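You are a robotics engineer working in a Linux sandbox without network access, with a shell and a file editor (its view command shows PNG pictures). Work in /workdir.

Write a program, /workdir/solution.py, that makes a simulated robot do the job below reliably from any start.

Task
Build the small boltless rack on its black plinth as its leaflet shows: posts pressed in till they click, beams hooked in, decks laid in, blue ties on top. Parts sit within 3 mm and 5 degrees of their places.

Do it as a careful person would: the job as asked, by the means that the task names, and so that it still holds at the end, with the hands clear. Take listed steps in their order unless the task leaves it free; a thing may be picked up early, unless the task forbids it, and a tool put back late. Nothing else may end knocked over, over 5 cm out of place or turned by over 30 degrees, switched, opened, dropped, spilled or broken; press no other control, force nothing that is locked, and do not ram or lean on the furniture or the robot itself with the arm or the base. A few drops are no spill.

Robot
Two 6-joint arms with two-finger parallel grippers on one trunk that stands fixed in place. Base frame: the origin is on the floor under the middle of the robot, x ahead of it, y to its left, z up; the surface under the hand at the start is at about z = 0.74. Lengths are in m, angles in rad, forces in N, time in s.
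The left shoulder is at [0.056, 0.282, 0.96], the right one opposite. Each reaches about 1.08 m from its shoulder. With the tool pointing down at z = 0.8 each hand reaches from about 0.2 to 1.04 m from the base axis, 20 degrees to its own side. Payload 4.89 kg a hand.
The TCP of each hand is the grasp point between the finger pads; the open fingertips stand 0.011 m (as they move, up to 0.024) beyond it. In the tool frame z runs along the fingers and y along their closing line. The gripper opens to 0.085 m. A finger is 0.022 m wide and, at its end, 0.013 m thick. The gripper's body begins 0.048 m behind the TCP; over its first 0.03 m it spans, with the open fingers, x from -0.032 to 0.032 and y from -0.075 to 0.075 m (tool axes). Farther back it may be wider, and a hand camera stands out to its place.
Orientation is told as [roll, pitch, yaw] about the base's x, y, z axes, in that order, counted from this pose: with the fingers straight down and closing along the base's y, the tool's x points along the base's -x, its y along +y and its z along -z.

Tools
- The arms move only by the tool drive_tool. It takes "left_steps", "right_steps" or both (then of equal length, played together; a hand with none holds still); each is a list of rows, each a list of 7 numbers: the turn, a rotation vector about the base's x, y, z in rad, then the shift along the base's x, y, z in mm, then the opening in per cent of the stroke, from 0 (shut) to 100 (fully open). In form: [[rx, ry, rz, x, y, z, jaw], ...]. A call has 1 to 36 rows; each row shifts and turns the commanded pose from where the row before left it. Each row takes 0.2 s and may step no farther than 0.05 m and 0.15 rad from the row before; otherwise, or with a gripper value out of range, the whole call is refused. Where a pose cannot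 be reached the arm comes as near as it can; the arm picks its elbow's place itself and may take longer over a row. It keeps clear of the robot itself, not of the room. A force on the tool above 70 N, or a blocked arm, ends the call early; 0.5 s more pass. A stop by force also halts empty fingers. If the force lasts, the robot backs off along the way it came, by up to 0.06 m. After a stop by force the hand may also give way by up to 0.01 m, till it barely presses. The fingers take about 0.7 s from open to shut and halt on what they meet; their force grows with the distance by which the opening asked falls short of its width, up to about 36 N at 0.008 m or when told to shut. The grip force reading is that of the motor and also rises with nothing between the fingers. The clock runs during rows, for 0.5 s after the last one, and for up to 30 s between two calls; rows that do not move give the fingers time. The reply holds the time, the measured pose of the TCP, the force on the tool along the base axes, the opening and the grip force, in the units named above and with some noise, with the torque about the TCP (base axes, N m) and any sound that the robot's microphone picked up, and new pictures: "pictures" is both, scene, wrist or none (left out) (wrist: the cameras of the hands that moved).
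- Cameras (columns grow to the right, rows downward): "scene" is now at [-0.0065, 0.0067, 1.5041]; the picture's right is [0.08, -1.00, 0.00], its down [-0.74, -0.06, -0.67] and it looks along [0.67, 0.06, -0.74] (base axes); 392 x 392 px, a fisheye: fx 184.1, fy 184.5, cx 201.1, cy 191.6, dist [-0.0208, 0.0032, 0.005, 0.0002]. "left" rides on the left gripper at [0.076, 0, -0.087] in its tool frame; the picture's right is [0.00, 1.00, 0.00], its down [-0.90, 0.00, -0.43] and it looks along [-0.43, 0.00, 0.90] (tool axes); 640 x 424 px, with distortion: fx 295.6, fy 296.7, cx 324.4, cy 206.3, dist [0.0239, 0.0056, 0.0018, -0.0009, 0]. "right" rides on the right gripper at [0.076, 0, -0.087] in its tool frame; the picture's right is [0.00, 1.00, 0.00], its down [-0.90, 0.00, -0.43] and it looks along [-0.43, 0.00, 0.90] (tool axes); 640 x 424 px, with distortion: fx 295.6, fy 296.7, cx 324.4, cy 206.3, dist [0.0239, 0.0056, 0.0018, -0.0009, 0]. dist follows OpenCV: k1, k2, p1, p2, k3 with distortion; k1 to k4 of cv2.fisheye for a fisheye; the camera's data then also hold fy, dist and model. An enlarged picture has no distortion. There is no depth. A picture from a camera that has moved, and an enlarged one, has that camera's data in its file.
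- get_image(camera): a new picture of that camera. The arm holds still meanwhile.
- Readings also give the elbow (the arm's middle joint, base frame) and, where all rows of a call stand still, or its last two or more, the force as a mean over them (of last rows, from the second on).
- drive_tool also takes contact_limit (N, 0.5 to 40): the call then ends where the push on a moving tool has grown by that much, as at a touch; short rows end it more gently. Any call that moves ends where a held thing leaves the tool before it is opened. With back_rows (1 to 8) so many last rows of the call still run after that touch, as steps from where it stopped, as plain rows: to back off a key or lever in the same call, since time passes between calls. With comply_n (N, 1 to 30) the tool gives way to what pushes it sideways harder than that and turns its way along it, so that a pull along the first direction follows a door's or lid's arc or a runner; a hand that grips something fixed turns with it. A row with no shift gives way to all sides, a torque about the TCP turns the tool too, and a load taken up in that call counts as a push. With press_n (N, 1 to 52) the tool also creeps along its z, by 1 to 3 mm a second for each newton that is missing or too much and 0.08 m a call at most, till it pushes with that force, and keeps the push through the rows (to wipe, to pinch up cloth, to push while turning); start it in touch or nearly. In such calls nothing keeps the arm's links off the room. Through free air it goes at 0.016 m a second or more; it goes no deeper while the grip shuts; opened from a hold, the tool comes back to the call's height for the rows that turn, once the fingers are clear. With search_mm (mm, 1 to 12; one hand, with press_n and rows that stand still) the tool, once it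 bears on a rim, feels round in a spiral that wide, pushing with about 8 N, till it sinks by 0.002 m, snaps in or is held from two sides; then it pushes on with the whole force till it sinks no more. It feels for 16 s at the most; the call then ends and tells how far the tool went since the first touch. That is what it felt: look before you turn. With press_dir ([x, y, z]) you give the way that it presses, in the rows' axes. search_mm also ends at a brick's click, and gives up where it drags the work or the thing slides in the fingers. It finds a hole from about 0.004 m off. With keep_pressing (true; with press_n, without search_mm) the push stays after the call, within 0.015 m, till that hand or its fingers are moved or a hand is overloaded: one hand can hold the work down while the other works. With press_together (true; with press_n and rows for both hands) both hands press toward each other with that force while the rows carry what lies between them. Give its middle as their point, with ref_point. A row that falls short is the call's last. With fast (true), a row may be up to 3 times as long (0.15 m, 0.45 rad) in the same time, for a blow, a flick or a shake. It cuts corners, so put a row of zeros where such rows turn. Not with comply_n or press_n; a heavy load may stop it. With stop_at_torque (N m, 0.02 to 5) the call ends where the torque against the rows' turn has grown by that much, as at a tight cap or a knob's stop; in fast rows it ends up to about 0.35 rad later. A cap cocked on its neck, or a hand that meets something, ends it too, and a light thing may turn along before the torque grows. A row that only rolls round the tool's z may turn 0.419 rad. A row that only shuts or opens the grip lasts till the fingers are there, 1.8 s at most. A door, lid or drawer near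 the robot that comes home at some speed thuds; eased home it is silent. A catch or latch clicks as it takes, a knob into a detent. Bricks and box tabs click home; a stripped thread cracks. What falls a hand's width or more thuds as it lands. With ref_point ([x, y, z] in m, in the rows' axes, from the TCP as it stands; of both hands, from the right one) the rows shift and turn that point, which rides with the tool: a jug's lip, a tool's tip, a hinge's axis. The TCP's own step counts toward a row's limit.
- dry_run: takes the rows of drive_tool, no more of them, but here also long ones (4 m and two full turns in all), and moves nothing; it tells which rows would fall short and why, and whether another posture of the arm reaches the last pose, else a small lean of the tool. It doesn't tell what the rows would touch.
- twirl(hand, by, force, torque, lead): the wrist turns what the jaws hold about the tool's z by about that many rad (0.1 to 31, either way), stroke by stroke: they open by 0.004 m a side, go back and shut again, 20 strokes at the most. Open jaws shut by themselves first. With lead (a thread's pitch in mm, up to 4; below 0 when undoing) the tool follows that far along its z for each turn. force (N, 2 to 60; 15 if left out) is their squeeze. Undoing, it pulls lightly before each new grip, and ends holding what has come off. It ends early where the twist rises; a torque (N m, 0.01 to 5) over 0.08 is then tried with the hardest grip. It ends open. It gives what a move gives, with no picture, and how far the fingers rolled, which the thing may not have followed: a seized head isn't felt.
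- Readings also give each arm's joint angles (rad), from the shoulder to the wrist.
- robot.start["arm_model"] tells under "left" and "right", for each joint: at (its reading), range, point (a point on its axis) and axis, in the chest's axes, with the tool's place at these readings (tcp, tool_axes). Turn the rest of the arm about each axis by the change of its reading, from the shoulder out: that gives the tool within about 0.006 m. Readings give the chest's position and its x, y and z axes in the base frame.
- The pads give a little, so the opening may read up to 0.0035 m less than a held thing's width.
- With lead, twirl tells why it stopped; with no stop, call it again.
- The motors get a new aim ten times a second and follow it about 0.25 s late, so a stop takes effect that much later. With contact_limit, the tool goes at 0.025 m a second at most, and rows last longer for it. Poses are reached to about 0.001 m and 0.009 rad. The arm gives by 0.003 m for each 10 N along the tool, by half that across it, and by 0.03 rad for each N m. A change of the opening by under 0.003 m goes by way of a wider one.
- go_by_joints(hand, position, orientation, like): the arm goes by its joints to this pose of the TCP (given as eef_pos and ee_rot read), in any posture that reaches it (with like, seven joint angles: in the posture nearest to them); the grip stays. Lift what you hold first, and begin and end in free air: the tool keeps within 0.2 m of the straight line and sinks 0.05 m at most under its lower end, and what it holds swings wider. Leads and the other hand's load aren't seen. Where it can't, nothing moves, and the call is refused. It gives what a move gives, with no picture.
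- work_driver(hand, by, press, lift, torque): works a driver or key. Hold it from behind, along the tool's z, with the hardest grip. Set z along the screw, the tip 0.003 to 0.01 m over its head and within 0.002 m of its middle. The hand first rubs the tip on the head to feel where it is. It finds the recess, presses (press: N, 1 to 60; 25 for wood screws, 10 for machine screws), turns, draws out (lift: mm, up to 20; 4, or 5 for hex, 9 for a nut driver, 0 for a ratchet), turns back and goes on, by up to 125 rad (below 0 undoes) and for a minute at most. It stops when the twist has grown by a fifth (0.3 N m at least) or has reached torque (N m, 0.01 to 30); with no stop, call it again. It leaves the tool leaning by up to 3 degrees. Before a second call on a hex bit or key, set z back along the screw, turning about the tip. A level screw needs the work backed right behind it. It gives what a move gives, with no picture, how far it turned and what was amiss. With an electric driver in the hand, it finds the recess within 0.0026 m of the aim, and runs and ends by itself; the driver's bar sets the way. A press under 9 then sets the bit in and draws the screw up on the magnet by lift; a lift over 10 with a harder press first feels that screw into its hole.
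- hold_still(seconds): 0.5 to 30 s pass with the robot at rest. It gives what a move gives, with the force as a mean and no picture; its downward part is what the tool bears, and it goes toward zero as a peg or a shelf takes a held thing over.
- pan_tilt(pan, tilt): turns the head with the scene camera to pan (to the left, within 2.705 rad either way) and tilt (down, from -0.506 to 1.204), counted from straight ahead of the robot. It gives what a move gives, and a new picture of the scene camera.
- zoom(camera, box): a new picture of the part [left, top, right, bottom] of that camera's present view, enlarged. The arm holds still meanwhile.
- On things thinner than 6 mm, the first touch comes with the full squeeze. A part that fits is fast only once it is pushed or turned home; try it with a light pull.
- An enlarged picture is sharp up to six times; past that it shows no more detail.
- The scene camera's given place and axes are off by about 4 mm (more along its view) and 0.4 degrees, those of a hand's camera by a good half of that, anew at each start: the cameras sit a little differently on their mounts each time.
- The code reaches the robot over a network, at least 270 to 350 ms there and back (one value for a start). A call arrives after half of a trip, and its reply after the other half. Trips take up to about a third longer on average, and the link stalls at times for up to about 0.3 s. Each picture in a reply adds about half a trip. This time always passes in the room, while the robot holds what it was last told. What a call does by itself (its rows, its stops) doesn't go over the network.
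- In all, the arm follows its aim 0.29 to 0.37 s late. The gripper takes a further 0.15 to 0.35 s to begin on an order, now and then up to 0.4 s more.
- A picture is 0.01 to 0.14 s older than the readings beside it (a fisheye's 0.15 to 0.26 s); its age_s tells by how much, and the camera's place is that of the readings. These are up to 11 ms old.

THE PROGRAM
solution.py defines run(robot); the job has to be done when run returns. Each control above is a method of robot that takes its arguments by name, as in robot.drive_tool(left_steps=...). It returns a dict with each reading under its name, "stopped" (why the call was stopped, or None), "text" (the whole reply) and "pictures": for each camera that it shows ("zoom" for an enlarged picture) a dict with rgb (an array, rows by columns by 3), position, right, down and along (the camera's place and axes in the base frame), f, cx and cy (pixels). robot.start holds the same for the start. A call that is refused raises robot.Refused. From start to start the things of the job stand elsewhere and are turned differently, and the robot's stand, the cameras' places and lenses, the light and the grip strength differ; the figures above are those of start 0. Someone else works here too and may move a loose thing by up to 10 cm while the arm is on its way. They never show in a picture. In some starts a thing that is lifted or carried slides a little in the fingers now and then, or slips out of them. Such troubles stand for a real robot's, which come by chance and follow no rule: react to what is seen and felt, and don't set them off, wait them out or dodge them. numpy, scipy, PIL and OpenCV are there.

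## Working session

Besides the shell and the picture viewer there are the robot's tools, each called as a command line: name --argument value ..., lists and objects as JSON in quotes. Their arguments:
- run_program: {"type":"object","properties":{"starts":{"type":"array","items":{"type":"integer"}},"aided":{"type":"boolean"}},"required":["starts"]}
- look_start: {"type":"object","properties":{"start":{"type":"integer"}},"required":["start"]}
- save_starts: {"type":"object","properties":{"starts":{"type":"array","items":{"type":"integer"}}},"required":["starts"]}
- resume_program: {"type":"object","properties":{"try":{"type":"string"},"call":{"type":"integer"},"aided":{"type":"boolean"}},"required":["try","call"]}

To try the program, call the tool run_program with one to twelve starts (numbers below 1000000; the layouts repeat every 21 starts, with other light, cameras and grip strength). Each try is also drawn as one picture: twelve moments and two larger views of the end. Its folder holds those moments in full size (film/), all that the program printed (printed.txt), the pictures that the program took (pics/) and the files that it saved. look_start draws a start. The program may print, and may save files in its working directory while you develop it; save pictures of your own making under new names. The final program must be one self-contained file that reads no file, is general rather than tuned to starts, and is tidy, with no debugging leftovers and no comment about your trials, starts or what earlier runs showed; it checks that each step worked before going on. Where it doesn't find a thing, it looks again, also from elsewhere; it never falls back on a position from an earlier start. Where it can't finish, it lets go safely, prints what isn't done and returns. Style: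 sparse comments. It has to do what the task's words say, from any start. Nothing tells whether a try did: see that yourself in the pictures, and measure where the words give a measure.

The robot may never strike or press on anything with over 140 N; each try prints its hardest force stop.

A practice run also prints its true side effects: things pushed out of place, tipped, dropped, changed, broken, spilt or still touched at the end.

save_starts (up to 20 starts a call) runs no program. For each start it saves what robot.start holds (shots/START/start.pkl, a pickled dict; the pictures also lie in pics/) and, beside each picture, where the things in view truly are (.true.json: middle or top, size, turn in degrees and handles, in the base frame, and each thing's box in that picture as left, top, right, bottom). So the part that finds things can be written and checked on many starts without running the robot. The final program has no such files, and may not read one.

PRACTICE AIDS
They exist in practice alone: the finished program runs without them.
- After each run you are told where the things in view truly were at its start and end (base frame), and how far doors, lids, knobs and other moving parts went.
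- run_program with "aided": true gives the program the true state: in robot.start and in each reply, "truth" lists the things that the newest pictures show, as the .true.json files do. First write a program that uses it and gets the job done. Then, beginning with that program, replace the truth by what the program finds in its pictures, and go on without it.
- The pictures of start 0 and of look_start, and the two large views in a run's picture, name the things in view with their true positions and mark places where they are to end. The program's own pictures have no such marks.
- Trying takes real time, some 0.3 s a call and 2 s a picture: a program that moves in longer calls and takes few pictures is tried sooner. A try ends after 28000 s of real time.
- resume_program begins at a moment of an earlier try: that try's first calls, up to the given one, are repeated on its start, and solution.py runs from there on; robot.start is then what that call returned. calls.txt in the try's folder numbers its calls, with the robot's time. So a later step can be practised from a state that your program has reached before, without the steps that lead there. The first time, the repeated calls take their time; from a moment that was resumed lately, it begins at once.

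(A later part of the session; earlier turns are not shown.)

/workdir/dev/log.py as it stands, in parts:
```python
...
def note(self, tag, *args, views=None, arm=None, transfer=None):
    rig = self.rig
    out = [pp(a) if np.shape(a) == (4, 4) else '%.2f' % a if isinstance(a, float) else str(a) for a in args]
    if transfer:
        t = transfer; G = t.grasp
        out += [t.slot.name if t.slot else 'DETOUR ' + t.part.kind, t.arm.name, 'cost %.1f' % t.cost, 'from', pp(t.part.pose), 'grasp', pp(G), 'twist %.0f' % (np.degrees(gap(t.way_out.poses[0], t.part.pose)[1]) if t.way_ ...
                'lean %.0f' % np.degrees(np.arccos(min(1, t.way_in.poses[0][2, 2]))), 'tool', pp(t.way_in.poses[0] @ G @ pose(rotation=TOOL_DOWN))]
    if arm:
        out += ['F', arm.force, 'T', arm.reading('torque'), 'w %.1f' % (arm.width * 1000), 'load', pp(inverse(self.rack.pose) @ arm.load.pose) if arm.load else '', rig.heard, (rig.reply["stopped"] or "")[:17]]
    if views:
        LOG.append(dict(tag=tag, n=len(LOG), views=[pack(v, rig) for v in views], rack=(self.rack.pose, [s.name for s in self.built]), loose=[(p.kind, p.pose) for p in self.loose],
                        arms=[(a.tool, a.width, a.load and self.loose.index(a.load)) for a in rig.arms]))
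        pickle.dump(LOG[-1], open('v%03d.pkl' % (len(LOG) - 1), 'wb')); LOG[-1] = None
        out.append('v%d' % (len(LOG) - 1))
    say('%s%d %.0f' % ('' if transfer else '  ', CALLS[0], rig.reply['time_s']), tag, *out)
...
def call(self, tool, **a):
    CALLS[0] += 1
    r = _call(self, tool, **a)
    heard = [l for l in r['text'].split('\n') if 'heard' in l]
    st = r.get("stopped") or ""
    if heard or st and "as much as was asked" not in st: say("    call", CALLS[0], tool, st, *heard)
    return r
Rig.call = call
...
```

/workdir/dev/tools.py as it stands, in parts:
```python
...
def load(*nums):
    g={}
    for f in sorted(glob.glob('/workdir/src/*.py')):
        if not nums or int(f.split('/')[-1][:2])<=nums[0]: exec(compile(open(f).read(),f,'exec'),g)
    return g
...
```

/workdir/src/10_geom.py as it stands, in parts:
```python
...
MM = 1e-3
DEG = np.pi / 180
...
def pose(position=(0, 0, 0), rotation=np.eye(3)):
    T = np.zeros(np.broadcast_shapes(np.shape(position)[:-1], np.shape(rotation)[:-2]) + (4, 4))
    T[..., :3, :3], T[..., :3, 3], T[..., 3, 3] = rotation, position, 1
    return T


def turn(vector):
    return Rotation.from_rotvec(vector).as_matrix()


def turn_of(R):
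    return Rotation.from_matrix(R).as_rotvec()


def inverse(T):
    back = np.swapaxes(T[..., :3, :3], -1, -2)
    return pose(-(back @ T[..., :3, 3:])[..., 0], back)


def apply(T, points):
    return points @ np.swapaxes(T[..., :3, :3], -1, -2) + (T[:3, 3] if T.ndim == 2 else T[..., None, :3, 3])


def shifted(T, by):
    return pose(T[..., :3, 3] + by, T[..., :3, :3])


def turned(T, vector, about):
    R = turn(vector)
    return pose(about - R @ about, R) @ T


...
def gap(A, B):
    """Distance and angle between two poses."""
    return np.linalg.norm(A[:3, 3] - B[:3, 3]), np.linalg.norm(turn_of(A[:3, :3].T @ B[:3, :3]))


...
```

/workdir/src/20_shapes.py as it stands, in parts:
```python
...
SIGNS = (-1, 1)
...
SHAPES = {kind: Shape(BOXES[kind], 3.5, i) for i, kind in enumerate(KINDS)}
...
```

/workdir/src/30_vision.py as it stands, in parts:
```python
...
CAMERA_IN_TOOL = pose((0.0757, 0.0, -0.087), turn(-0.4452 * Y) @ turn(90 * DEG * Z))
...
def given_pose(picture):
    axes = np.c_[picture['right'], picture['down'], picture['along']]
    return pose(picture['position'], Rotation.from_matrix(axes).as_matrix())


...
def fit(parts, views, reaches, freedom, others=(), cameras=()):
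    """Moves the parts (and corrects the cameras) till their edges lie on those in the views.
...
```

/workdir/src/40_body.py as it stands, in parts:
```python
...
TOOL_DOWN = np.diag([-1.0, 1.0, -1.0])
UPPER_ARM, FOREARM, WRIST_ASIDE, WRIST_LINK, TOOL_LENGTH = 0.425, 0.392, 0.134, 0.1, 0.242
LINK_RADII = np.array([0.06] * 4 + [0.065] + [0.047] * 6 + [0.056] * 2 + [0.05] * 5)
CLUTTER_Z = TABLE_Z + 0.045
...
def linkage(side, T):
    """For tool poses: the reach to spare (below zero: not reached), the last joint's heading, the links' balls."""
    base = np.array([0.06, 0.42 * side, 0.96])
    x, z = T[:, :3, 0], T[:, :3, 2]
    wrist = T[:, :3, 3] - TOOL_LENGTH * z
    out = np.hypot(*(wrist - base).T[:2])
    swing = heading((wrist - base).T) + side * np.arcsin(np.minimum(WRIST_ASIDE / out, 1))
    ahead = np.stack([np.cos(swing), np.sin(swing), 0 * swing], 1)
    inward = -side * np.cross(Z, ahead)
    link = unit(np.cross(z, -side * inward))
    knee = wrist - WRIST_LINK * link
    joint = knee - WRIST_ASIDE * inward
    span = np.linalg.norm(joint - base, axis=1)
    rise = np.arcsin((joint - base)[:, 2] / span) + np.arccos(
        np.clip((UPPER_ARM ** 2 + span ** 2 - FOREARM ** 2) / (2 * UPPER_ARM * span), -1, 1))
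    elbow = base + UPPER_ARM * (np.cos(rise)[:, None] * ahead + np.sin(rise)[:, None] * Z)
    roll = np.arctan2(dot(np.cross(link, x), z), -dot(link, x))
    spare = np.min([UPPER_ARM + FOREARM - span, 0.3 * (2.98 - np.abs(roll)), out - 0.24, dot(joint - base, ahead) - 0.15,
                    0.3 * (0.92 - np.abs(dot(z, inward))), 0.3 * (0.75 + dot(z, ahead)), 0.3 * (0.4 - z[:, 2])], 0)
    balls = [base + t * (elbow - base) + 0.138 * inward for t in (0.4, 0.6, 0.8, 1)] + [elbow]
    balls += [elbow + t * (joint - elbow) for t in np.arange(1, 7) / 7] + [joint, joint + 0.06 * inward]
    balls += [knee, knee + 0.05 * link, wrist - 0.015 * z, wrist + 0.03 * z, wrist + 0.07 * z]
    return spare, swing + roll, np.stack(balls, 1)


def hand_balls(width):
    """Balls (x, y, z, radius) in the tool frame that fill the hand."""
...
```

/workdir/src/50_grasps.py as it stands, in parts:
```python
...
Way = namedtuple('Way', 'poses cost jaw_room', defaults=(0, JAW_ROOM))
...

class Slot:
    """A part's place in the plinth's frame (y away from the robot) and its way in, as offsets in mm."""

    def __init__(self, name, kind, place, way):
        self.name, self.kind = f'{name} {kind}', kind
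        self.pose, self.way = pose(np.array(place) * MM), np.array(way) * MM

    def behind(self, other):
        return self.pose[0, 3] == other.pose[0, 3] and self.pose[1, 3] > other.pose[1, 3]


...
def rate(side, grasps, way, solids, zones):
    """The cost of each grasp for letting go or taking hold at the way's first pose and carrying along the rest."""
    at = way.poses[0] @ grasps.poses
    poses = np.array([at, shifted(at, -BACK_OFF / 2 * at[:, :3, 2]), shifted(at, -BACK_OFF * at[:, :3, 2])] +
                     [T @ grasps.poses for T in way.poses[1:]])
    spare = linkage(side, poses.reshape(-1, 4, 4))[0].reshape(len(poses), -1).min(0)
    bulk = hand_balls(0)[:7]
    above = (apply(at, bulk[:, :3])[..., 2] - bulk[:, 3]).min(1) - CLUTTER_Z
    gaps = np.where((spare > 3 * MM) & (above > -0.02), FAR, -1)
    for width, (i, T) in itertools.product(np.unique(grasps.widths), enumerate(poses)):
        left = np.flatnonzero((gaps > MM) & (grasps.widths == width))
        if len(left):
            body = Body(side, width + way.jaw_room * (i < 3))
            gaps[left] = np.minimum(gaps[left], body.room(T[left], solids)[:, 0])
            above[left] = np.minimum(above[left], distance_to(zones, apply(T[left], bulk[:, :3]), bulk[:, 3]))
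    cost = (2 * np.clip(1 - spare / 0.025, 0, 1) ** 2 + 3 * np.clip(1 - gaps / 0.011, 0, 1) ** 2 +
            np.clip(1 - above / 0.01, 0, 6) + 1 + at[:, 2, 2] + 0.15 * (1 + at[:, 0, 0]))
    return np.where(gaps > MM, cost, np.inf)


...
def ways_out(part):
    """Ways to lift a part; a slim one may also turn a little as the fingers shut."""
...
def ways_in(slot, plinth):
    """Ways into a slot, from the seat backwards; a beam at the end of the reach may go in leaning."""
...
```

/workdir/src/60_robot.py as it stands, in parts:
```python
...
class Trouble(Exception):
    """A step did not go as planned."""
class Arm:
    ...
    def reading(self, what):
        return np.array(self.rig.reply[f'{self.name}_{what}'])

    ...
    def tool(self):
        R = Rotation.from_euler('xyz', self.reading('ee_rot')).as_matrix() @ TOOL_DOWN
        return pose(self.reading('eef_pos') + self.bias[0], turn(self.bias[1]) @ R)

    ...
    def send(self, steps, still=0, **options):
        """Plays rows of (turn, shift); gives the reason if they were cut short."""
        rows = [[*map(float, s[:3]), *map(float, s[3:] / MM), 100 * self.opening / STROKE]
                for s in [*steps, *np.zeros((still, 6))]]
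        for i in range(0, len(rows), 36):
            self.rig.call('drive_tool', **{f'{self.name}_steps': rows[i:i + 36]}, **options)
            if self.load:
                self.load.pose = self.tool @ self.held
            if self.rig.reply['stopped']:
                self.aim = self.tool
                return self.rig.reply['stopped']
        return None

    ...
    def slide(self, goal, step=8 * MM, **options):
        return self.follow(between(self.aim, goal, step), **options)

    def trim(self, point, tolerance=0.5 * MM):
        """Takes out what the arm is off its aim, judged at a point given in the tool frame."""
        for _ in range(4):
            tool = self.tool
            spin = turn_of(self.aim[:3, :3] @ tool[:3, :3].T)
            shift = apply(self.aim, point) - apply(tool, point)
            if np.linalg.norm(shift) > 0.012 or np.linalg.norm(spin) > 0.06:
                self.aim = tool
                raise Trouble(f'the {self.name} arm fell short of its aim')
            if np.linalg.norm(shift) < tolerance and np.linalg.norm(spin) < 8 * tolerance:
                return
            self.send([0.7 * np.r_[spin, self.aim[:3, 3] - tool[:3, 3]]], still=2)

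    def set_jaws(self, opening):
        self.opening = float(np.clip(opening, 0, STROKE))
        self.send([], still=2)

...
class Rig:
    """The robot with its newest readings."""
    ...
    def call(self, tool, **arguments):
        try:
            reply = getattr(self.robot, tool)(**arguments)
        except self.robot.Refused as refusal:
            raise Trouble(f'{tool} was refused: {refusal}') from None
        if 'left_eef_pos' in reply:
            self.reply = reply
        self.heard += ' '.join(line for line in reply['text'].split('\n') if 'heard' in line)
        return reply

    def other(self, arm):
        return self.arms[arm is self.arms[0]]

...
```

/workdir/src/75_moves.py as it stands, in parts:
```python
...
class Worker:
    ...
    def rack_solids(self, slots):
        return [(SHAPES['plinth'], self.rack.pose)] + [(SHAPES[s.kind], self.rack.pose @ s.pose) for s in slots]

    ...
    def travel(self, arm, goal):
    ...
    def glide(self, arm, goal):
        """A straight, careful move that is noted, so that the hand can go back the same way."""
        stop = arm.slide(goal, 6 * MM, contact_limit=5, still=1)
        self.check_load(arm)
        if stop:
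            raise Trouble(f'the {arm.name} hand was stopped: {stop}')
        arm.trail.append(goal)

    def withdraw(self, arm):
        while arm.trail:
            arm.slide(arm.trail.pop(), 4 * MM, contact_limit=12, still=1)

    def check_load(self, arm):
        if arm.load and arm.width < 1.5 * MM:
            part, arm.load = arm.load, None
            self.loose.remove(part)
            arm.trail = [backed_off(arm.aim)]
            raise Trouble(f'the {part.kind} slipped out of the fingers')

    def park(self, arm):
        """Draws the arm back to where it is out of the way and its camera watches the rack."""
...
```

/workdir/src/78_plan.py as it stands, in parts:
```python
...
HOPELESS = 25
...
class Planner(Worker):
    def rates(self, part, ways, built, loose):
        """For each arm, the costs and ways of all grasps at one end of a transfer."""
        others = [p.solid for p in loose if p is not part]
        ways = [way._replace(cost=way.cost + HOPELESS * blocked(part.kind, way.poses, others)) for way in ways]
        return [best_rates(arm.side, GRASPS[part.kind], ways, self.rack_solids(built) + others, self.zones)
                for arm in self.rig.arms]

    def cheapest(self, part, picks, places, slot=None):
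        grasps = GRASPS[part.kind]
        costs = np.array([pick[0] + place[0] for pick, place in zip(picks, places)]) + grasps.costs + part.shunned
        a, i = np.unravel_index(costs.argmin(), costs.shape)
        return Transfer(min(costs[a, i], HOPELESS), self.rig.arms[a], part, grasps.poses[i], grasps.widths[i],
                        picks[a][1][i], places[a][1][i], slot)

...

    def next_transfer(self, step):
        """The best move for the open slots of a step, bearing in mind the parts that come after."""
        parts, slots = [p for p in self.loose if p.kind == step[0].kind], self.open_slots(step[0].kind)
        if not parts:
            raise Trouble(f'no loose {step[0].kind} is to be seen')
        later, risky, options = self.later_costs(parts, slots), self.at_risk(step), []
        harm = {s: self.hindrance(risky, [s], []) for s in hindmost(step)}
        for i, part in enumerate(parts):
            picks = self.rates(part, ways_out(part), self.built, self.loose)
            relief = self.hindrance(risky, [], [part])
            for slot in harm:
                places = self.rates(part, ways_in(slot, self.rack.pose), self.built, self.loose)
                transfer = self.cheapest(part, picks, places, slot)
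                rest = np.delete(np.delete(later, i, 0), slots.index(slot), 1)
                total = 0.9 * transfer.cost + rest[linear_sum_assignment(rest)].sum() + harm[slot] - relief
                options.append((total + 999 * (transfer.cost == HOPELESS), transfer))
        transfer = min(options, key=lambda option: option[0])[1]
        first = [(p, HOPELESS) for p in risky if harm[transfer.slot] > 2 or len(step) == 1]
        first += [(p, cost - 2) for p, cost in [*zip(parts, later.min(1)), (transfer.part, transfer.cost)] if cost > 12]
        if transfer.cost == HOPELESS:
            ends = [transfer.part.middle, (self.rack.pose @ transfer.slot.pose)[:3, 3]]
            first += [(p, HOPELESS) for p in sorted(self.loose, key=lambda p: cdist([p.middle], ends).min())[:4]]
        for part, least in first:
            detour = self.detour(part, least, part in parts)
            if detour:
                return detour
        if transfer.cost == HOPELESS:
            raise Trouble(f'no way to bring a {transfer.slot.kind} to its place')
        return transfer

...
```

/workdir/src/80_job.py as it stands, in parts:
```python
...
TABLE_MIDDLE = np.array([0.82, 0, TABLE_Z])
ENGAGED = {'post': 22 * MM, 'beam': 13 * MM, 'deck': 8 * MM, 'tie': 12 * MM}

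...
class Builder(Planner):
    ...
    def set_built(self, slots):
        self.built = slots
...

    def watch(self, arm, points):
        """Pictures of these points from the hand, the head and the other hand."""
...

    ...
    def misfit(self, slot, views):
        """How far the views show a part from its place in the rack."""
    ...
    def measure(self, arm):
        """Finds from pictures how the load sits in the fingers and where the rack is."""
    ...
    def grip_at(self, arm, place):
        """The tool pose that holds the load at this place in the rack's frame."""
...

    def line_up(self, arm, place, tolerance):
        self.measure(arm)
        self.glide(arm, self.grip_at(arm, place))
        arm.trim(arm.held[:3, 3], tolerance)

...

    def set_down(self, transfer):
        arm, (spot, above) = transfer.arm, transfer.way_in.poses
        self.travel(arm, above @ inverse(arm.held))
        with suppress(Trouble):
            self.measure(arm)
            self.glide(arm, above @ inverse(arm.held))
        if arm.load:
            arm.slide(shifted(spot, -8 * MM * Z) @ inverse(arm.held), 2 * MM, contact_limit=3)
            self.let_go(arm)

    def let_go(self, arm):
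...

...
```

```bash
cd /workdir && cat runs/018_start22/log.txt
```

```text
[-0.]
arrive                 5.0 [-1.7  1.2 -0.6] [-4.3 -3.  -2.4] [-0.8  0.3 -0.5]
wait                   6.3 [-1.7  1.2 -0.6] [-4.3 -3.  -2.4] [ 0.3  0.  -0.1]
wait                   7.7 [-1.7  1.2 -0.6] [-4.3 -3.  -2.4] [-0.6  0.5  0.5]
wait                   9.0 [-1.7  1.2 -0.6] [-4.3 -3.  -2.4] [ 0.8 -0.7  0.1]
x 1.3 0                10.4 [-2.6  0.2 -0.8] [-2.3 -4.  -2.4] [0.3 0.4 0.9]
x -1.3 0               12.6 [-2.2  0.2 -0.6] [-4.3 -3.  -3.4] [-0.1  0.4 -0.2]
x -1.3 0               13.9 [-0.9  0.2 -0.7] [-4.3 -2.  -1.4] [-0.6  0.9 -0.6]
x 1.3 0                15.5 [-1.   0.1 -1.7] [-4.3 -2.  -1.4] [0.6 0.4 0.3]
x 15.0 0               16.9 [-16.    0.1  -1.6] [-4.3 -2.  -1.4] [0.  0.8 0.8]
x -15.0 0              19.6 [-16.3  -0.3  -0.7] [-4.3 -2.  -1.4] [ 0.1  0.6 -1. ]
wait                   20.9 [-16.2  -0.3  -0.8] [-4.3 -2.  -1.4] [-1.  -0.2  0.4]
y 1.3 0                23.1 [-17.2  -1.1  -1.3] [-4.3 -2.  -1.4] [0.5 0.3 0.3]
y -1.3 0               24.4 [-17.4  -1.   -1.5] [-4.3 -2.  -1.4] [-0.1 -0.5  0.1]
y -1.3 0               25.7 [-17.5  -0.7  -0.2] [-4.3 -2.  -1.4] [0.  0.  0.3]
y 1.3 0                27.1 [-17.4  -0.9  -0.2] [-4.3 -2.  -1.4] [ 0.7  0.1 -0.9]
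y 15.0 0               29.9 [-17.8  -1.5  -1.7] [-4.3 -2.  -1.4] [-0.4 -0.3  0.9]
y -15.0 0              32.7 [-17.5  -0.4  -0.7] [-4.3 -2.  -1.4] [ 0.1 -1.   0.2]
wait                   34.0 [-17.5  -0.4  -0.7] [-4.3 -2.  -1.4] [-1.  -0.5  0. ]
z 1.3 0                35.3 [-16.8  -1.5  -0.9] [-4.3 -2.  -1.4] [0.  0.3 1.1]
z -1.3 0               36.6 [-16.8  -1.3  -1.1] [-4.3 -2.  -1.4] [-0.1  0.5 -0.1]
z -1.3 0               37.9 [-16.8  -1.3  -0.6] [-4.3 -2.  -1.4] [0.3 0.4 0.1]
z 1.3 0                39.2 [-17.   -1.4  -1. ] [-4.3 -2.  -1.4] [ 0.  -1.   0.1]
z 15.0 0               42.0 [-17.1  -0.   -0.4] [-4.3 -2.  -1.4] [-0.6  0.4 -0.6]
z -15.0 0              44.8 [-16.6  -0.3  -0.9] [-4.3 -2.  -1.4] [ 0.   0.9 -0.5]
wait                   46.1 [-16.6  -0.3  -0.8] [-4.3 -2.  -1.4] [ 0.6 -0.4  0.6]
rz 0.05                48.3 [-17.8  -0.9  -1. ] [-4.1 -2.2 -1.4] [-0.5 -0.2  0.4]
rz -0.05               50.5 [-17.8  -0.8  -1.4] [-3.3 -2.  -2.4] [-0.8  0.3  0.7]
rz -0.05               52.6 [-17.5  -0.8  -1.1] [-3.5 -2.8 -1.4] [ 0.5 -1.2  0.3]
rz 0.05                54.8 [-16.9  -0.7  -0.6] [-4.3 -5.  -2.4] [ 0.2 -0.3 -0.7]
x 1.3 1                56.1 [-17.3  -1.1  -0.5] [-4.3 -5.  -2.4] [ 0.3 -0.8  0.8]
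x -1.3 1               57.4 [-16.8  -0.8  -0.8] [-4.3 -5.  -2.4] [-0.1 -0.9  0. ]
x -1.3 1               58.8 [-16.4  -0.4  -0.6] [-4.3 -5.  -2.4] [ 0.5 -0.1 -0.5]
x 1.3 1                60.1 [-17.   -0.7  -0.9] [-4.3 -5.  -2.4] [-0.3 -0.6 -0.3]
x 15.0 1               62.9 [-17.4  -0.9  -1.2] [-4.3 -5.  -2.4] [-0.3  0.5 -0.6]
x -15.0 1              65.6 [-16.8  -1.4  -0.9] [-4.3 -5.  -2.4] [0.5 0.2 1.1]
wait                   66.9 [-16.7  -1.4  -0.9] [-4.3 -5.  -2.4] [-0.2 -1.9 -0.2]
y 1.3 1                68.4 [-17.7  -1.5  -1.1] [-4.3 -5.  -2.4] [ 0.  -0.3 -0.3]
y -1.3 1               69.8 [-16.8  -1.2  -0.9] [-4.3 -5.  -2.4] [-0.2  0.   0.4]
y -1.3 1               71.1 [-16.8  -0.9  -1. ] [-4.3 -5.  -2.4] [ 0.   0.5 -0.7]
y 1.3 1                72.4 [-16.6  -1.3  -0.9] [-4.3 -5.  -2.4] [-0.4  0.7 -0.1]
y 15.0 1               75.2 [-17.5  -0.1  -0.4] [-4.3 -5.  -2.4] [ 0.5  0.3 -0.2]
y -15.0 1              77.9 [-16.5  -1.4  -1. ] [-4.3 -5.  -2.4] [ 0.2 -0.6  0. ]
wait                   79.2 [-16.5  -1.4  -1. ] [-4.3 -5.  -2.4] [-0.7  0.1  0.8]
z 1.3 1                80.5 [-16.8  -1.5  -0.8] [-4.3 -5.  -2.4] [0.2 0.9 0.1]
z -1.3 1               81.9 [-16.4  -0.2  -0.8] [-4.3 -5.  -2.4] [ 0.1  0.  -0.1]
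z -1.3 1               83.2 [-17.5  -0.1  -0.4] [-4.3 -5.  -2.4] [0.  0.1 0.9]
z 1.3 1                84.6 [-17.6  -1.   -0.4] [-4.3 -5.  -2.4] [-0.6  0.1 -0.5]
z 15.0 1               87.3 [-17.6  -1.   -0.7] [-4.3 -5.  -2.4] [-0.3 -0.2  0. ]
z -15.0 1              90.0 [-17.2   0.2  -0.6] [-4.3 -5.  -2.4] [-0.2  0.5 -0.7]
wait                   91.4 [-17.2   0.2  -0.6] [-4.3 -5.  -2.4] [-0.5  0.7 -0.4]
rz 0.05                93.6 [-17.4  -0.9   0.2] [-4.1 -2.2  0.6] [-0.6 -0.1  0. ]
rz -0.05               95.7 [-16.7  -1.3  -1.4] [-3.3 -2.  -0.4] [ 0.4  0.6 -1.7]
rz -0.05               97.9 [-17.2  -0.1  -0.1] [-3.6 -4.8 -2.4] [-1.1 -0.4 -0.6]
rz 0.05                100.0 [-16.4  -1.1  -0.6] [-4.3 -3.  -1.4] [-0.1  0.5  0.4]
```

```bash
cd /workdir && cat src/10_geom.py src/20_shapes.py src/30_vision.py src/40_body.py src/50_grasps.py src/60_robot.py > solution.py; cat >> solution.py <<'EOF'
np.set_printoptions(precision=1, suppress=True, linewidth=200)
def run(robot):
    import pickle
    rig = Rig(robot); arm = rig.arms[1]; arm.bias[:] = 0
    f = open('log.txt','w'); D=[]
    def show(tag):
        t = arm.tool
        r = robot.get_image(camera='right'); p = r['pictures']['right']
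        c = given_pose(p) @ inverse(CAMERA_IN_TOOL)
        q = arm.reading('joint angles')
        e = lambda t: ((t[:3,3]-arm.aim[:3,3])*1000, turn_of(t[:3,:3]@arm.aim[:3,:3].T)*1000)
        print('%-10s'%tag, *e(t), '|', *e(c), file=f); D.append((tag, arm.aim, t, c, q, p))
    goal = pose((0.78,-0.25,1.0), turn(-0.15*Y)@turn(-90*DEG*Z)@TOOL_DOWN)
    arm.slide(goal, 0.025, still=1); show('arrive')
    arm.send([], still=1); show('wait')
    for name, d in (('x',X),('y',Y),('z',Z)):
        for s in (0.3,0.3,0.3,0.3,-1.2,-1.3,1.3,15,-15):
            arm.slide(shifted(arm.aim, d*s*MM), 2*MM, still=1); show('%s %.1f'%(name,s))
    for s in (0.05,-0.05,-0.05,0.05):
        arm.slide(turned(arm.aim, Z*s, arm.aim[:3,3]), 2*MM, still=1); show('rz %.2f'%s)
    pickle.dump(D, open('d.pkl','wb'))
EOF
```

```text
(no output)
```

run_program --starts '[22]'

```text
start 22: the program ran to its end; ended at 76 s after 66 calls; force stops 0; side effects: none; picture: runs/019_start22/film.png
truly, at the start (base frame, m): rack plinth middle [0.916, -0.188, 0.759], turned -85.0 degrees; rack beam middle [0.621, -0.285, 0.753], turned -88.0 degrees; rack beam middle [0.753, -0.358, 0.753], turned -6.0 degrees; rack deck middle [0.749, -0.474, 0.757], turned 180.0 degrees; rack beam middle [0.728, -0.185, 0.761], turned -90.0 degrees; rack beam middle [0.765, -0.185, 0.761], turned -90.0 degrees; rack deck middle [0.933, -0.45, 0.757], turned -92.0 degrees; end tie middle [0.682, 0.083, 0.75], turned 4.0 degrees; end tie middle [0.773, 0.024, 0.75], turned -12.0 degrees; rack post middle [1.036, -0.019, 0.842], turned -99.0 degrees; rack post middle [0.703, -0.042, 0.842], turned 45.0 degrees; rack post middle [1.093, 0.083, 0.842], turned 61.0 degrees; rack post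 middle [0.866, 0.072, 0.85], turned 41.0 degrees; white tray middle [0.73, 0.34, 0.76], turned -90.0 degrees
truly, at the end (base frame, m): rack plinth middle [0.916, -0.188, 0.759], turned -85.0 degrees; rack beam middle [0.621, -0.285, 0.753], turned -88.0 degrees; rack beam middle [0.753, -0.358, 0.753], turned -6.0 degrees; rack deck middle [0.749, -0.474, 0.757], turned 180.0 degrees; rack beam middle [0.728, -0.185, 0.761], turned -90.0 degrees; rack beam middle [0.765, -0.185, 0.761], turned -90.0 degrees; rack deck middle [0.933, -0.45, 0.757], turned -92.0 degrees; end tie middle [0.682, 0.083, 0.75], turned 4.0 degrees; end tie middle [0.773, 0.024, 0.75], turned -12.0 degrees; rack post middle [1.036, -0.019, 0.842], turned -99.0 degrees; rack post middle [0.703, -0.042, 0.842], turned 45.0 degrees; rack post middle [1.093, 0.083, 0.842], turned 61.0 degrees; rack post middle [0.866, 0.072, 0.85], turned 41.0 degrees; counter rack leaflet middle [1.13, -0.341, 0.873], turned -85.0 degrees; white tray middle [0.73, 0.34, 0.76], turned -90.0 degrees
```

```bash
cd /workdir && cat runs/019_start22/log.txt
```

```text
arrive     [ 0.2 -3.8  1.2] [-2.   0.  -0.2] | [-0.1 -2.6  1.8] [-0.7  0.1  0.8]
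wait       [ 0.2 -3.9  1.1] [ 0.  -0.   1.8] | [-0.2 -2.7  1.8] [-0.7  0.2  1. ]
x 0.3      [ 0.8 -4.2  0.9] [ 0.  -0.   1.8] | [ 0.4 -2.6  1.7] [-0.5  0.1  1. ]
x 0.3      [ 0.5 -3.1  0. ] [ 0.  -0.   1.8] | [ 0.5 -1.8  0.9] [-0.8  0.1  1.3]
x 0.3      [ 0.2 -3.2  0.1] [ 0.  -0.   1.8] | [ 0.2 -1.9  0.9] [-0.8  0.1  1.3]
x 0.3      [ 0.2 -2.2 -0.8] [ 0.  -0.   1.8] | [-0.  -1.1  0. ] [-0.8  0.1  1.2]
x -1.2     [ 0.4 -2.1 -0.6] [ 0.  -0.   1.8] | [ 0.  -0.6 -0.1] [-0.7 -0.1  1.2]
x -1.3     [ 0.7 -1.6 -0.6] [ 0.  -2.   1.8] | [ 0.5 -0.4 -0.4] [-0.5  0.   1.2]
x 1.3      [ 0.9 -2.2 -1.9] [ 0.  -0.   1.8] | [ 0.2 -0.7 -1.3] [-0.5  0.2  0.7]
x 15.0     [ 0.7 -2.1 -1.1] [ 0.  -0.   1.8] | [ 0.5 -0.8 -0.4] [-0.7  0.2  1.1]
x -15.0    [ 1.6 -1.5  0.3] [ 0.  -0.   1.8] | [ 1.3 -0.2  1. ] [-0.6  0.1  1.1]
y 0.3      [ 1.6 -1.8  0.2] [ 0.  -0.   1.8] | [ 1.3 -0.5  1. ] [-0.6  0.1  1. ]
y 0.3      [ 0.7 -1.6  0.2] [ 0.  -0.   1.8] | [ 0.4 -0.4  0.9] [-0.8  0.3  1.2]
y 0.3      [ 0.8 -1.9  0.1] [ 0.  -0.   1.8] | [ 0.4 -0.6  0.9] [-0.7  0.3  1.2]
y 0.3      [ 0.8 -2.2  0.1] [ 0.  -0.   1.8] | [ 0.4 -0.9  0.9] [-0.7  0.3  1.2]
y -1.2     [ 0.2 -2.4 -0.8] [ 0.  -0.   1.8] | [ 0.1 -0.9  0. ] [-0.6 -0.3  1.1]
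y -1.3     [ 0.2 -3.  -0.7] [ 0.  -2.   1.8] | [-0.4 -1.5  0.1] [-0.5  0.   1.1]
y 1.3      [ 0.4 -2.8 -0.5] [ 0.  -0.   1.8] | [ 0.1 -1.6  0.2] [-0.7  0.2  1.2]
y 15.0     [ 0.7 -0.8 -1.2] [ 0.  -0.   1.8] | [ 0.5  0.6 -0.5] [-0.4 -0.2  1.2]
y -15.0    [ 0.4 -1.7 -0.4] [ 0.  -0.   1.8] | [ 0.2 -0.5  0.1] [-0.7  0.   1.4]
z 0.3      [ 0.2 -2.7 -0.9] [ 0.  -0.   1.8] | [ 0.1 -1.4 -0.1] [-0.5 -0.2  1.3]
z 0.3      [ 0.6 -1.8 -0.3] [ 0.  -0.   1.8] | [ 0.1 -0.4  0.3] [-0.4  0.3  1. ]
z 0.3      [ 0.6 -1.8 -0.5] [ 0.  -0.   1.8] | [ 0.2 -0.4  0. ] [-0.4  0.2  1.1]
z 0.3      [ 0.6 -1.8 -0.8] [ 0.  -0.   1.8] | [ 0.2 -0.4 -0.3] [-0.4  0.2  1.1]
z -1.2     [ 0.5 -1.6 -0.9] [ 0.  -0.   1.8] | [ 0.3 -0.5  0.2] [-0.5  0.3  0.8]
z -1.3     [ 0.3 -2.7 -0.4] [ 0.  -0.   1.8] | [ 0.1 -1.3  0.3] [-0.4  0.   1.1]
z 1.3      [ 0.  -2.8 -0.6] [ 0.  -0.   1.8] | [-0.  -1.4  0.2] [-0.6  0.1  1. ]
z 15.0     [ 0.6 -2.7 -0.9] [ 0.  -0.   1.8] | [ 0.3 -1.4 -0.3] [-0.7 -0.   1.1]
z -15.0    [ 2.1 -2.4  0.1] [ 0.  -0.   1.8] | [ 1.9 -0.9  0.8] [-0.5  0.   1. ]
rz 0.05    [ 1.  -1.8  0. ] [ 0.1 -2.  -1.2] | [ 0.8 -0.5  0.6] [-0.5 -0.5 -1.8]
rz -0.05   [ 1.2 -2.  -1.2] [ 0.  -2.   2.8] | [ 0.9 -0.9 -0.4] [-1.   0.   3.6]
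rz -0.05   [ 0.1 -2.  -0.3] [-0.1 -2.  -1.2] | [-0.1 -0.6  0.5] [-0.4 -0.  -1.1]
rz 0.05    [ 0.4 -2.3 -0.5] [-2.   0.  -3.2] | [ 0.2 -0.9  0.4] [-0.8  0.1 -3.8]
```

```bash
cd /workdir && python3 - <<'EOF'
s=open('src/40_body.py').read()
s=s.replace("LINK_RADII = np.array([0.06] * 4 + [0.065] + [0.047] * 6 + [0.056] * 2 + [0.05] * 5)","LINK_RADII = np.array([0.06] * 4 + [0.065] + [0.047] * 6 + [0.058] * 2 + [0.056] * 3 + [0.05] * 2)")
s=s.replace("[joint, joint + 0.06 * inward]","[joint - 0.015 * inward, joint + 0.06 * inward]")
s=s.replace("[knee, knee + 0.05 * link, wrist - 0.015 * z,","[knee - 0.022 * link, knee + 0.04 * link, wrist - 0.022 * z,")
open('src/40_body.py','w').write(s)

s=open('src/50_grasps.py').read()
s=s.replace('''    spare = linkage(side, poses.reshape(-1, 4, 4))[0].reshape(len(poses), -1).min(0)
    bulk = hand_balls(0)[:7]
    above = (apply(at, bulk[:, :3])[..., 2] - bulk[:, 3]).min(1) - CLUTTER_Z
''','''    spare, _, links = linkage(side, poses.reshape(-1, 4, 4))
    spare, bulk = spare.reshape(len(poses), -1).min(0), hand_balls(0)[:7]
    above = np.c_[apply(at, bulk[:, :3])[..., 2] - bulk[:, 3], links[:len(at), :, 2] - LINK_RADII].min(1) - CLUTTER_Z
''')
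s=s.replace('''class Slot:''','''def pushers(point):
    """Tool poses in which the lowest edge of the shut fingers lies on the point."""
    R = np.array([turn(tilt * DEG * axis) @ turn(spin * DEG * Z) @ TOOL_DOWN
                  for spin in range(0, 360, 90) for axis in (X, Y) for tilt in range(-45, 46, 15)])
    balls = hand_balls(0)
    bottoms = apply(pose(rotation=R), balls[:, :3]) - balls[:, 3:] * Z
    lowest = bottoms[..., 2:] < bottoms[..., 2:].min(1, keepdims=True) + 0.3 * MM
    return SimpleNamespace(poses=pose(point - (bottoms * lowest).sum(1) / lowest.sum(1), R), widths=np.zeros(len(R)))


class Slot:''')
open('src/50_grasps.py','w').write(s)

s=open('src/60_robot.py').read()
s=s.replace('''            if self.rig.reply['stopped']:
                self.aim = self.tool
                return self.rig.reply['stopped']
''','''            if self.rig.reply['stopped']:
                self.aim = self.tool
                return self.rig.reply['stopped']
''')
s=s.replace('''    def trim(self, point, tolerance=0.5 * MM):
        """Takes out what the arm is off its aim, judged at a point given in the tool frame."""
        for _ in range(4):''','''    def trim(self, point, tolerance=0.9 * MM):
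        """Takes out what the arm is off its aim, judged at a point given in the tool frame."""
        for _ in range(3):''')
s=s.replace("np.linalg.norm(spin) < 8 * tolerance","np.linalg.norm(spin) < 6 * tolerance")
s=s.replace("self.send([0.7 * np.r_[spin, self.aim[:3, 3] - tool[:3, 3]]], still=2)","self.send([0.7 * np.r_[spin, self.aim[:3, 3] - tool[:3, 3]]], still=1)")
s=s.replace('''        self.heard += ' '.join(line for line in reply['text'].split('\\n') if 'heard' in line)
''','''        self.heard += ''.join(line for line in reply['text'].split('\\n') if 'heard' in line or 'leant on' in line)
''')
open('src/60_robot.py','w').write(s)

s=open('src/78_plan.py').read()
s=s.replace('''            first += [(p, HOPELESS) for p in sorted(self.loose, key=lambda p: cdist([p.middle], ends).min())[:4]]
''','''            near = sorted(self.loose, key=lambda p: cdist([p.middle], ends).min())[:5]
            first += [(p, HOPELESS) for p in near if self.cost_without(p, transfer) < HOPELESS]
''')
s=s.replace('''    def next_transfer(self, step):''','''    def cost_without(self, blocker, transfer):
        part, loose = transfer.part, [p for p in self.loose if p is not blocker]
        ends = ways_out(part), ways_in(transfer.slot, self.rack.pose)
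        return self.cheapest(part, *(self.rates(part, ways, self.built, loose) for ways in ends)).cost

    def next_transfer(self, step):''')
open('src/78_plan.py','w').write(s)

s=open('src/80_job.py').read()
a=s.index('    def line_up('); b=s.index('    def set_down(')
s=s[:a]+'''    def load_place(self, arm):
        return inverse(self.rack.pose) @ arm.tool @ arm.held

    def line_up(self, arm, place):
        self.glide(arm, self.grip_at(arm, place))
        arm.trim(arm.held[:3, 3])

    def nudge(self, arm, place, step, limit):
        """Moves the load toward this place till it touches something; tells whether it did."""
        stop = arm.slide(self.grip_at(arm, place), step, contact_limit=limit, still=1)
        self.note('nudge', place, arm=arm)
        self.check_load(arm)
        return bool(stop)

    def thread(self, arm, outside, inside):
        """Takes a beam in between the posts: its right end first, then, with that on its post, the left end."""
        askew = turned(outside, Z * (inside[1, 3] - outside[1, 3] - 7 * MM) / 0.2, outside[:3, 3] - 0.1 * X)
        offset = -2.5 * MM
        self.line_up(arm, shifted(outside, offset * X))
        while self.nudge(arm, shifted(askew, offset * X), 2 * MM, 3.5) and offset > -6 * MM:
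            offset -= 2 * MM
            self.nudge(arm, shifted(outside, offset * X), 3 * MM, 8)
        for offset in np.arange(1.2, 5.5, 0.8) * MM:
            if self.nudge(arm, shifted(askew, offset * X), 0.6 * MM, 3):
                offset = self.load_place(arm)[0, 3] - askew[0, 3] + 0.5 * MM
            if not self.nudge(arm, shifted(inside, offset * X), 2 * MM, 5) or self.load_place(arm)[1, 3] > inside[1, 3] - 5 * MM:
                return
        raise Trouble('the beam does not go between the posts')

    def between_posts(self, arm, place):
        """The place, shifted along the beam to midway between the touches on the two posts."""
        place, touches = shifted(place, (self.load_place(arm) - place)[0, 3] * X), []
        self.nudge(arm, place, 2 * MM, 5)
        for side in SIGNS:
            self.nudge(arm, shifted(place, side * 5 * MM * X), 0.6 * MM, 2.5)
            touches.append((self.load_place(arm) - place)[0, 3])
        return shifted(place, np.mean(touches) * X)

    def press(self, arm, goal, limits):
        """Presses down toward the goal, harder in stages, till it clicks or is held up well short; tells if it clicked."""
        heard = len(self.rig.heard)
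        for limit in limits:
            arm.slide(shifted(goal, -(1 + 0.5 * limit) * MM * Z), 2 * MM, contact_limit=limit, still=1)
            self.note('press', limit, (arm.tool - goal)[2, 3] * 1000, arm=arm)
            self.check_load(arm)
            if 'leant on' in self.rig.heard[heard:]:
                raise Trouble(f'the {arm.name} arm touched something')
            if 'snap' in self.rig.heard[heard:]:
                return True
            if limit > limits[0] and (arm.tool - goal)[2, 3] > 7 * MM:
                break
        return False

    def insert(self, arm, seat, hover):
        """Lowers the load into its seat, a little aside if it meets a rim; tells whether it clicked."""
        kind = arm.load.kind
        corners_of_seat = apply(seat, arm.load.shape.points)
        self.measure(arm)
        for aside in ASIDES:
            aside = np.r_[aside if kind in ('post', 'tie') else (0, sum(aside)), 0] * MM
            start = self.between_posts(arm, shifted(hover, aside)) if kind == 'beam' else shifted(hover, aside)
            self.line_up(arm, start)
            leaning = seat[2, 2] < 0.999
            clicked = self.press(arm, self.grip_at(arm, shifted(seat, (start - hover)[:3, 3])),
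                                 (4, 7) if leaning or kind == 'deck' else (4, 7, 11, 16))
            if not clicked:
                self.measure(arm)
            height = (apply(self.load_place(arm), arm.load.shape.points) - corners_of_seat)[:, 2].max()
            self.note('height', height * 1000)
            if height < DEEP_ENOUGH[kind]:
                return clicked
            arm.slide(self.grip_at(arm, start), 3 * MM, contact_limit=10, still=1)
        raise Trouble(f'the {kind} does not go in')

    def push_home(self, slot):
        """Pushes on top of a part with the shut fingers; tells whether it clicked."""
        ways = pushers(SHAPES[slot.kind].high[:, 2].max() * Z)
        place = self.rack.pose @ slot.pose
        solids = self.rack_solids([s for s in self.built if s is not slot]) + [p.solid for p in self.loose]
        costs = [rate(arm.side, ways, Way([place, shifted(place, 22 * MM * Z)], 0, 0), solids, self.zones) +
                 0.3 * (gap(arm.aim, place)[0] > 0.25) for arm in self.rig.arms]
        a, i = np.unravel_index(np.argmin(costs), np.shape(costs))
        arm, goal = self.rig.arms[a], place @ ways.poses[i]
        if not np.isfinite(costs[a][i]):
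            raise Trouble(f'no way to push the {slot.name} home')
        self.park(self.rig.other(arm))
        arm.set_jaws(0)
        self.travel(arm, shifted(goal, 22 * MM * Z))
        arm.trim(0 * Z)
        clicked = self.press(arm, goal, (5, 10, 16, 24))
        self.withdraw(arm)
        return arm, clicked

    def build_in(self, transfer):
        arm, slot, heard = transfer.arm, transfer.slot, len(self.rig.heard)
        seat, hover, *outer = (inverse(self.rack.pose) @ T for T in transfer.way_in.poses)
        self.travel(arm, self.grip_at(arm, outer[-1]))
        for place, following in zip(outer[::-1], [*outer[-2::-1], hover]):
            self.measure(arm)
            if slot.kind == 'beam' and following is hover:
                self.thread(arm, place, hover)
            else:
                self.line_up(arm, place)
                self.glide(arm, self.grip_at(arm, following))
        clicked = self.insert(arm, seat, hover)
        self.loose.remove(self.let_go(arm))
        self.set_built(self.built + [slot])
        if slot.kind != 'deck' and 'snap' not in self.rig.heard[heard:] or slot.kind != 'deck' and not clicked:
            arm, clicked = self.push_home(slot)
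        views = self.watch(arm, apply(self.rack.pose @ slot.pose, SHAPES[slot.kind].points))
        fit([self.rack], views, (3, 2), on_table, self.loose)
        self.note('placed', clicked, self.rig.heard[heard:], views=views)
        if self.misfit(slot, views) > 2.5 * MM:
            raise Trouble(f'the {slot.name} does not sit right')

'''+s[b:]
s=s.replace("        if slot.kind != 'deck' and 'snap' not in self.rig.heard[heard:] or slot.kind != 'deck' and not clicked:","        if slot.kind != 'deck' and not clicked:")
s=s.replace("ENGAGED = {'post': 22 * MM, 'beam': 13 * MM, 'deck': 8 * MM, 'tie': 12 * MM}","DEEP_ENOUGH = {'post': 10 * MM, 'beam': 8 * MM, 'deck': 3.5 * MM, 'tie': 6 * MM}\nASIDES = [(0, 0), (0, 0), (0, 1.2), (0, -1.2), (1.2, 0), (-1.2, 0), (0, 2.2), (0, -2.2)]")
open('src/80_job.py','w').write(s)

s=open('dev/log.py').read()
s=s.replace("if arm.load else '', rig.heard,","if arm.load else '',")
s=s.replace('''    heard = [l for l in r['text'].split('\\n') if 'heard' in l]
''','''    heard = [l for l in r['text'].split('\\n') if l and not l.startswith(('time_s', 'left_', 'right_', 'chest', 'head pan', 'left joints', 'right joints', 'stopped in', 'hardest', 'stops so')) and tool == 'drive_tool']
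    if r.get('time_s', 0) > 1900: raise SystemExit('too long')
''')
s=s.replace("st, *heard)","st, *[h[:150] for h in heard])")
open('dev/log.py','w').write(s)
EOF
dev/mk.sh dev/log.py; cd dev; timeout 500 python3 p3.py 24 37
```

```text
1767 solution.py
L3 58s frp R2.6 26,37 | nrp R0.1 41,22 | flp L0.2 p27,16,19 | nlp L1.7 20,27 | lfb L0.3 26,31 | lnb L0.5 16,7 | ld L0.1 18,31 | ufb L0.4 25,22 | unb L0.1 19,8 | ud R0.1 p23,17,30 | lt L0.4 p25,23,29 | rt L0.3 20,26
L16 44s frp R0.3 25,22 | nrp L0.9 p19,22,28 | flp L0.3 30,9 | nlp L0.1 23,18 | lfb R3.2 ln4 p22,28,28b | lnb R1.0 41,38 | ld R0.2 41,30 | ufb R2.3 ln4 26,21 | unb R0.3 39,38 | ud R0.0 26,25 | lt L0.9 p20,28,24 | rt R0.6 p21,28,27
```

run_program --starts '[21,22,24,29]'

```text
start 21: the program ran to its end; ended at 1486 s after 627 calls; force stops 0; side effects: none; picture: runs/020_start21/film.png
truly, at the start (base frame, m): rack plinth middle [0.898, -0.072, 0.759], turned -93.0 degrees; rack beam middle [0.654, -0.085, 0.761], turned -90.0 degrees; rack beam middle [0.691, -0.085, 0.761], turned -90.0 degrees; rack deck middle [0.701, -0.324, 0.757], turned -84.0 degrees; rack beam middle [0.728, -0.085, 0.761], turned -90.0 degrees; rack beam middle [0.765, -0.085, 0.761], turned -90.0 degrees; rack deck middle [0.899, -0.308, 0.757], turned -4.0 degrees; end tie middle [0.674, 0.18, 0.75], turned -6.0 degrees; end tie middle [0.753, 0.123, 0.75], turned 13.0 degrees; rack post middle [1.021, 0.044, 0.842], turned -97.0 degrees; rack post middle [0.86, 0.163, 0.85], turned -116.0 degrees; rack post middle [1.043, 0.107, 0.842], turned -161.0 degrees; rack post middle [0.883, 0.22, 0.85], turned -25.0 degrees
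truly, at the end (base frame, m): rack plinth middle [0.898, -0.072, 0.759], turned -93.0 degrees; rack beam middle [0.95, -0.074, 0.85], turned -93.0 degrees; rack beam middle [0.846, -0.069, 0.85], turned -93.0 degrees; rack deck middle [0.898, -0.072, 0.943], turned -93.0 degrees; rack beam middle [0.846, -0.069, 0.92], turned 87.0 degrees; rack beam middle [0.95, -0.075, 0.92], turned 87.0 degrees; rack deck middle [0.898, -0.072, 0.873], turned -93.0 degrees; end tie middle [0.892, -0.181, 0.96], turned -93.0 degrees; end tie middle [0.904, 0.038, 0.96], turned 87.0 degrees; rack post middle [0.84, -0.179, 0.859], turned -93.0 degrees; rack post middle [0.944, -0.184, 0.859], turned -92.0 degrees; rack post middle [0.852, 0.041, 0.859], turned 88.0 degrees; rack post middle [0.956, 0.035, 0.859], turned -93.0 degrees
Setback: the lower far beam does not sit right
Setback: the lower near beam does not sit right
Setback: the upper far beam does not sit right
Setback: the post is not where it was
Setback: the post is not where it was
Not done: far right post, lower far beam, lower deck

start 22: the program ran to its end; ended at 1157 s after 557 calls; force stops 0; side effects: none; picture: runs/020_start22/film.png
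truly, at the start (base frame, m): rack plinth middle [0.916, -0.188, 0.759], turned -85.0 degrees; rack beam middle [0.621, -0.285, 0.753], turned -88.0 degrees; rack beam middle [0.753, -0.358, 0.753], turned -6.0 degrees; rack deck middle [0.749, -0.474, 0.757], turned 180.0 degrees; rack beam middle [0.728, -0.185, 0.761], turned -90.0 degrees; rack beam middle [0.765, -0.185, 0.761], turned -90.0 degrees; rack deck middle [0.933, -0.45, 0.757], turned -92.0 degrees; end tie middle [0.682, 0.083, 0.75], turned 4.0 degrees; end tie middle [0.773, 0.024, 0.75], turned -12.0 degrees; rack post middle [1.036, -0.019, 0.842], turned -99.0 degrees; rack post middle [0.703, -0.042, 0.842], turned 45.0 degrees; rack post middle [1.093, 0.083, 0.842], turned 61.0 degrees; rack post middle [0.866, 0.072, 0.85], turned 41.0 degrees; white tray middle [0.73, 0.34, 0.76], turned -90.0 degrees
truly, at the end (base frame, m): rack plinth middle [0.916, -0.188, 0.759], turned -85.0 degrees; rack beam middle [0.865, -0.192, 0.85], turned -85.0 degrees; rack deck middle [0.916, -0.188, 0.873], turned 95.0 degrees; rack beam middle [0.968, -0.183, 0.92], turned -85.0 degrees; rack beam middle [0.865, -0.192, 0.92], turned -85.0 degrees; rack deck middle [0.916, -0.188, 0.943], turned -85.0 degrees; end tie middle [0.906, -0.078, 0.96], turned 95.0 degrees; end tie middle [0.926, -0.297, 0.96], turned -85.0 degrees; rack post middle [0.958, -0.074, 0.859], turned -84.0 degrees; rack post middle [0.977, -0.293, 0.859], turned 96.0 degrees; rack post middle [0.855, -0.083, 0.859], turned 96.0 degrees; rack post middle [0.874, -0.302, 0.859], turned -86.0 degrees
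The rack is built.

start 24: the program ran to its end; ended at 1512 s after 615 calls; force stops 0; side effects: none; picture: runs/020_start24/film.png
truly, at the start (base frame, m): rack plinth middle [0.764, 0.016, 0.759], turned -134.0 degrees; rack beam middle [0.586, 0.2, 0.753], turned 41.0 degrees; rack beam middle [0.641, 0.158, 0.761], turned -135.0 degrees; rack deck middle [0.467, -0.029, 0.757], turned 133.0 degrees; rack beam middle [0.667, 0.132, 0.761], turned -135.0 degrees; rack beam middle [0.693, 0.106, 0.761], turned -135.0 degrees; rack deck middle [0.607, -0.233, 0.757], turned -53.0 degrees; end tie middle [0.765, 0.306, 0.75], turned 89.0 degrees; end tie middle [0.834, 0.243, 0.75], turned 127.0 degrees; rack post middle [0.851, 0.372, 0.842], turned -153.0 degrees; rack post middle [1.103, 0.169, 0.843], turned 145.0 degrees; rack post middle [0.828, 0.095, 0.766], turned -60.0 degrees; rack post middle [0.906, -0.04, 0.842], turned 112.0 degrees; counter rack leaflet middle [0.863, -0.283, 0.873], turned -137.0 degrees
truly, at the end (base frame, m): rack plinth middle [0.764, 0.016, 0.759], turned -134.0 degrees; rack beam middle [0.802, -0.02, 0.85], turned 46.0 degrees; rack beam middle [0.801, -0.02, 0.92], turned -134.0 degrees; rack deck middle [0.764, 0.015, 0.873], turned 46.0 degrees; rack beam middle [0.726, 0.053, 0.92], turned -134.0 degrees; rack beam middle [0.727, 0.053, 0.85], turned -134.0 degrees; rack deck middle [0.764, 0.016, 0.943], turned -134.0 degrees; end tie middle [0.688, -0.063, 0.96], turned 45.0 degrees; end tie middle [0.841, 0.095, 0.96], turned 46.0 degrees; rack post middle [0.65, -0.026, 0.859], turned -134.0 degrees; rack post middle [0.804, 0.131, 0.859], turned -134.0 degrees; rack post middle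 [0.878, 0.059, 0.859], turned 46.0 degrees; rack post middle [0.724, -0.099, 0.859], turned 45.0 degrees
Setback: no loose beam is to be seen
Setback: no way to bring a beam to its place
Setback: no loose beam is to be seen
Setback: no loose beam is to be seen
Setback: no loose beam is to be seen
Not done: lower far beam, lower deck

start 29: the program ran to its end; ended at 660 s after 283 calls; force stops 0; side effects: none; picture: runs/020_start29/film.png
truly, at the start (base frame, m): rack plinth middle [0.868, -0.056, 0.759], turned -89.0 degrees; rack beam middle [0.623, -0.05, 0.753], turned -94.0 degrees; rack beam middle [0.656, 0.154, 0.753], turned -58.0 degrees; rack deck middle [0.711, -0.327, 0.757], turned -114.0 degrees; rack beam middle [0.729, -0.085, 0.761], turned -90.0 degrees; rack beam middle [0.766, -0.085, 0.761], turned -90.0 degrees; rack deck middle [0.908, -0.315, 0.757], turned -88.0 degrees; end tie middle [0.783, 0.168, 0.75], turned 179.0 degrees; end tie middle [0.74, 0.165, 0.75], turned -2.0 degrees; rack post middle [1.057, 0.215, 0.75], turned 102.0 degrees; rack post middle [0.995, 0.272, 0.842], turned 80.0 degrees; rack post middle [0.861, 0.334, 0.782], turned 91.0 degrees; rack post middle [0.743, 0.066, 0.842], turned 81.0 degrees
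truly, at the end (base frame, m): rack plinth middle [0.868, -0.056, 0.759], turned -89.0 degrees; rack beam middle [0.92, -0.055, 0.85], turned 91.0 degrees; rack beam middle [0.656, 0.154, 0.753], turned -58.0 degrees; rack deck middle [0.751, -0.374, 0.757], turned -112.0 degrees; rack beam middle [0.729, -0.085, 0.761], turned -90.0 degrees; rack beam middle [0.816, -0.056, 0.85], turned 91.0 degrees; rack deck middle [0.908, -0.315, 0.757], turned -88.0 degrees; end tie middle [0.783, 0.168, 0.75], turned 179.0 degrees; end tie middle [0.74, 0.165, 0.75], turned -2.0 degrees; rack post middle [0.922, -0.165, 0.859], turned 91.0 degrees; rack post middle [0.918, 0.055, 0.859], turned 91.0 degrees; rack post middle [0.814, 0.054, 0.859], turned 91.0 degrees; rack post middle [0.818, -0.166, 0.859], turned 92.0 degrees; counter rack leaflet middle [1.119, -0.215, 0.873], turned -85.0 degrees
Setback: the deck is not where it was
Setback: no free way for the right arm
Setback: no free way for the right arm
Setback: no free way for the right arm
Setback: no free way for the right arm
Not done: lower deck, upper far beam, upper near beam, upper deck, left tie, right tie
```

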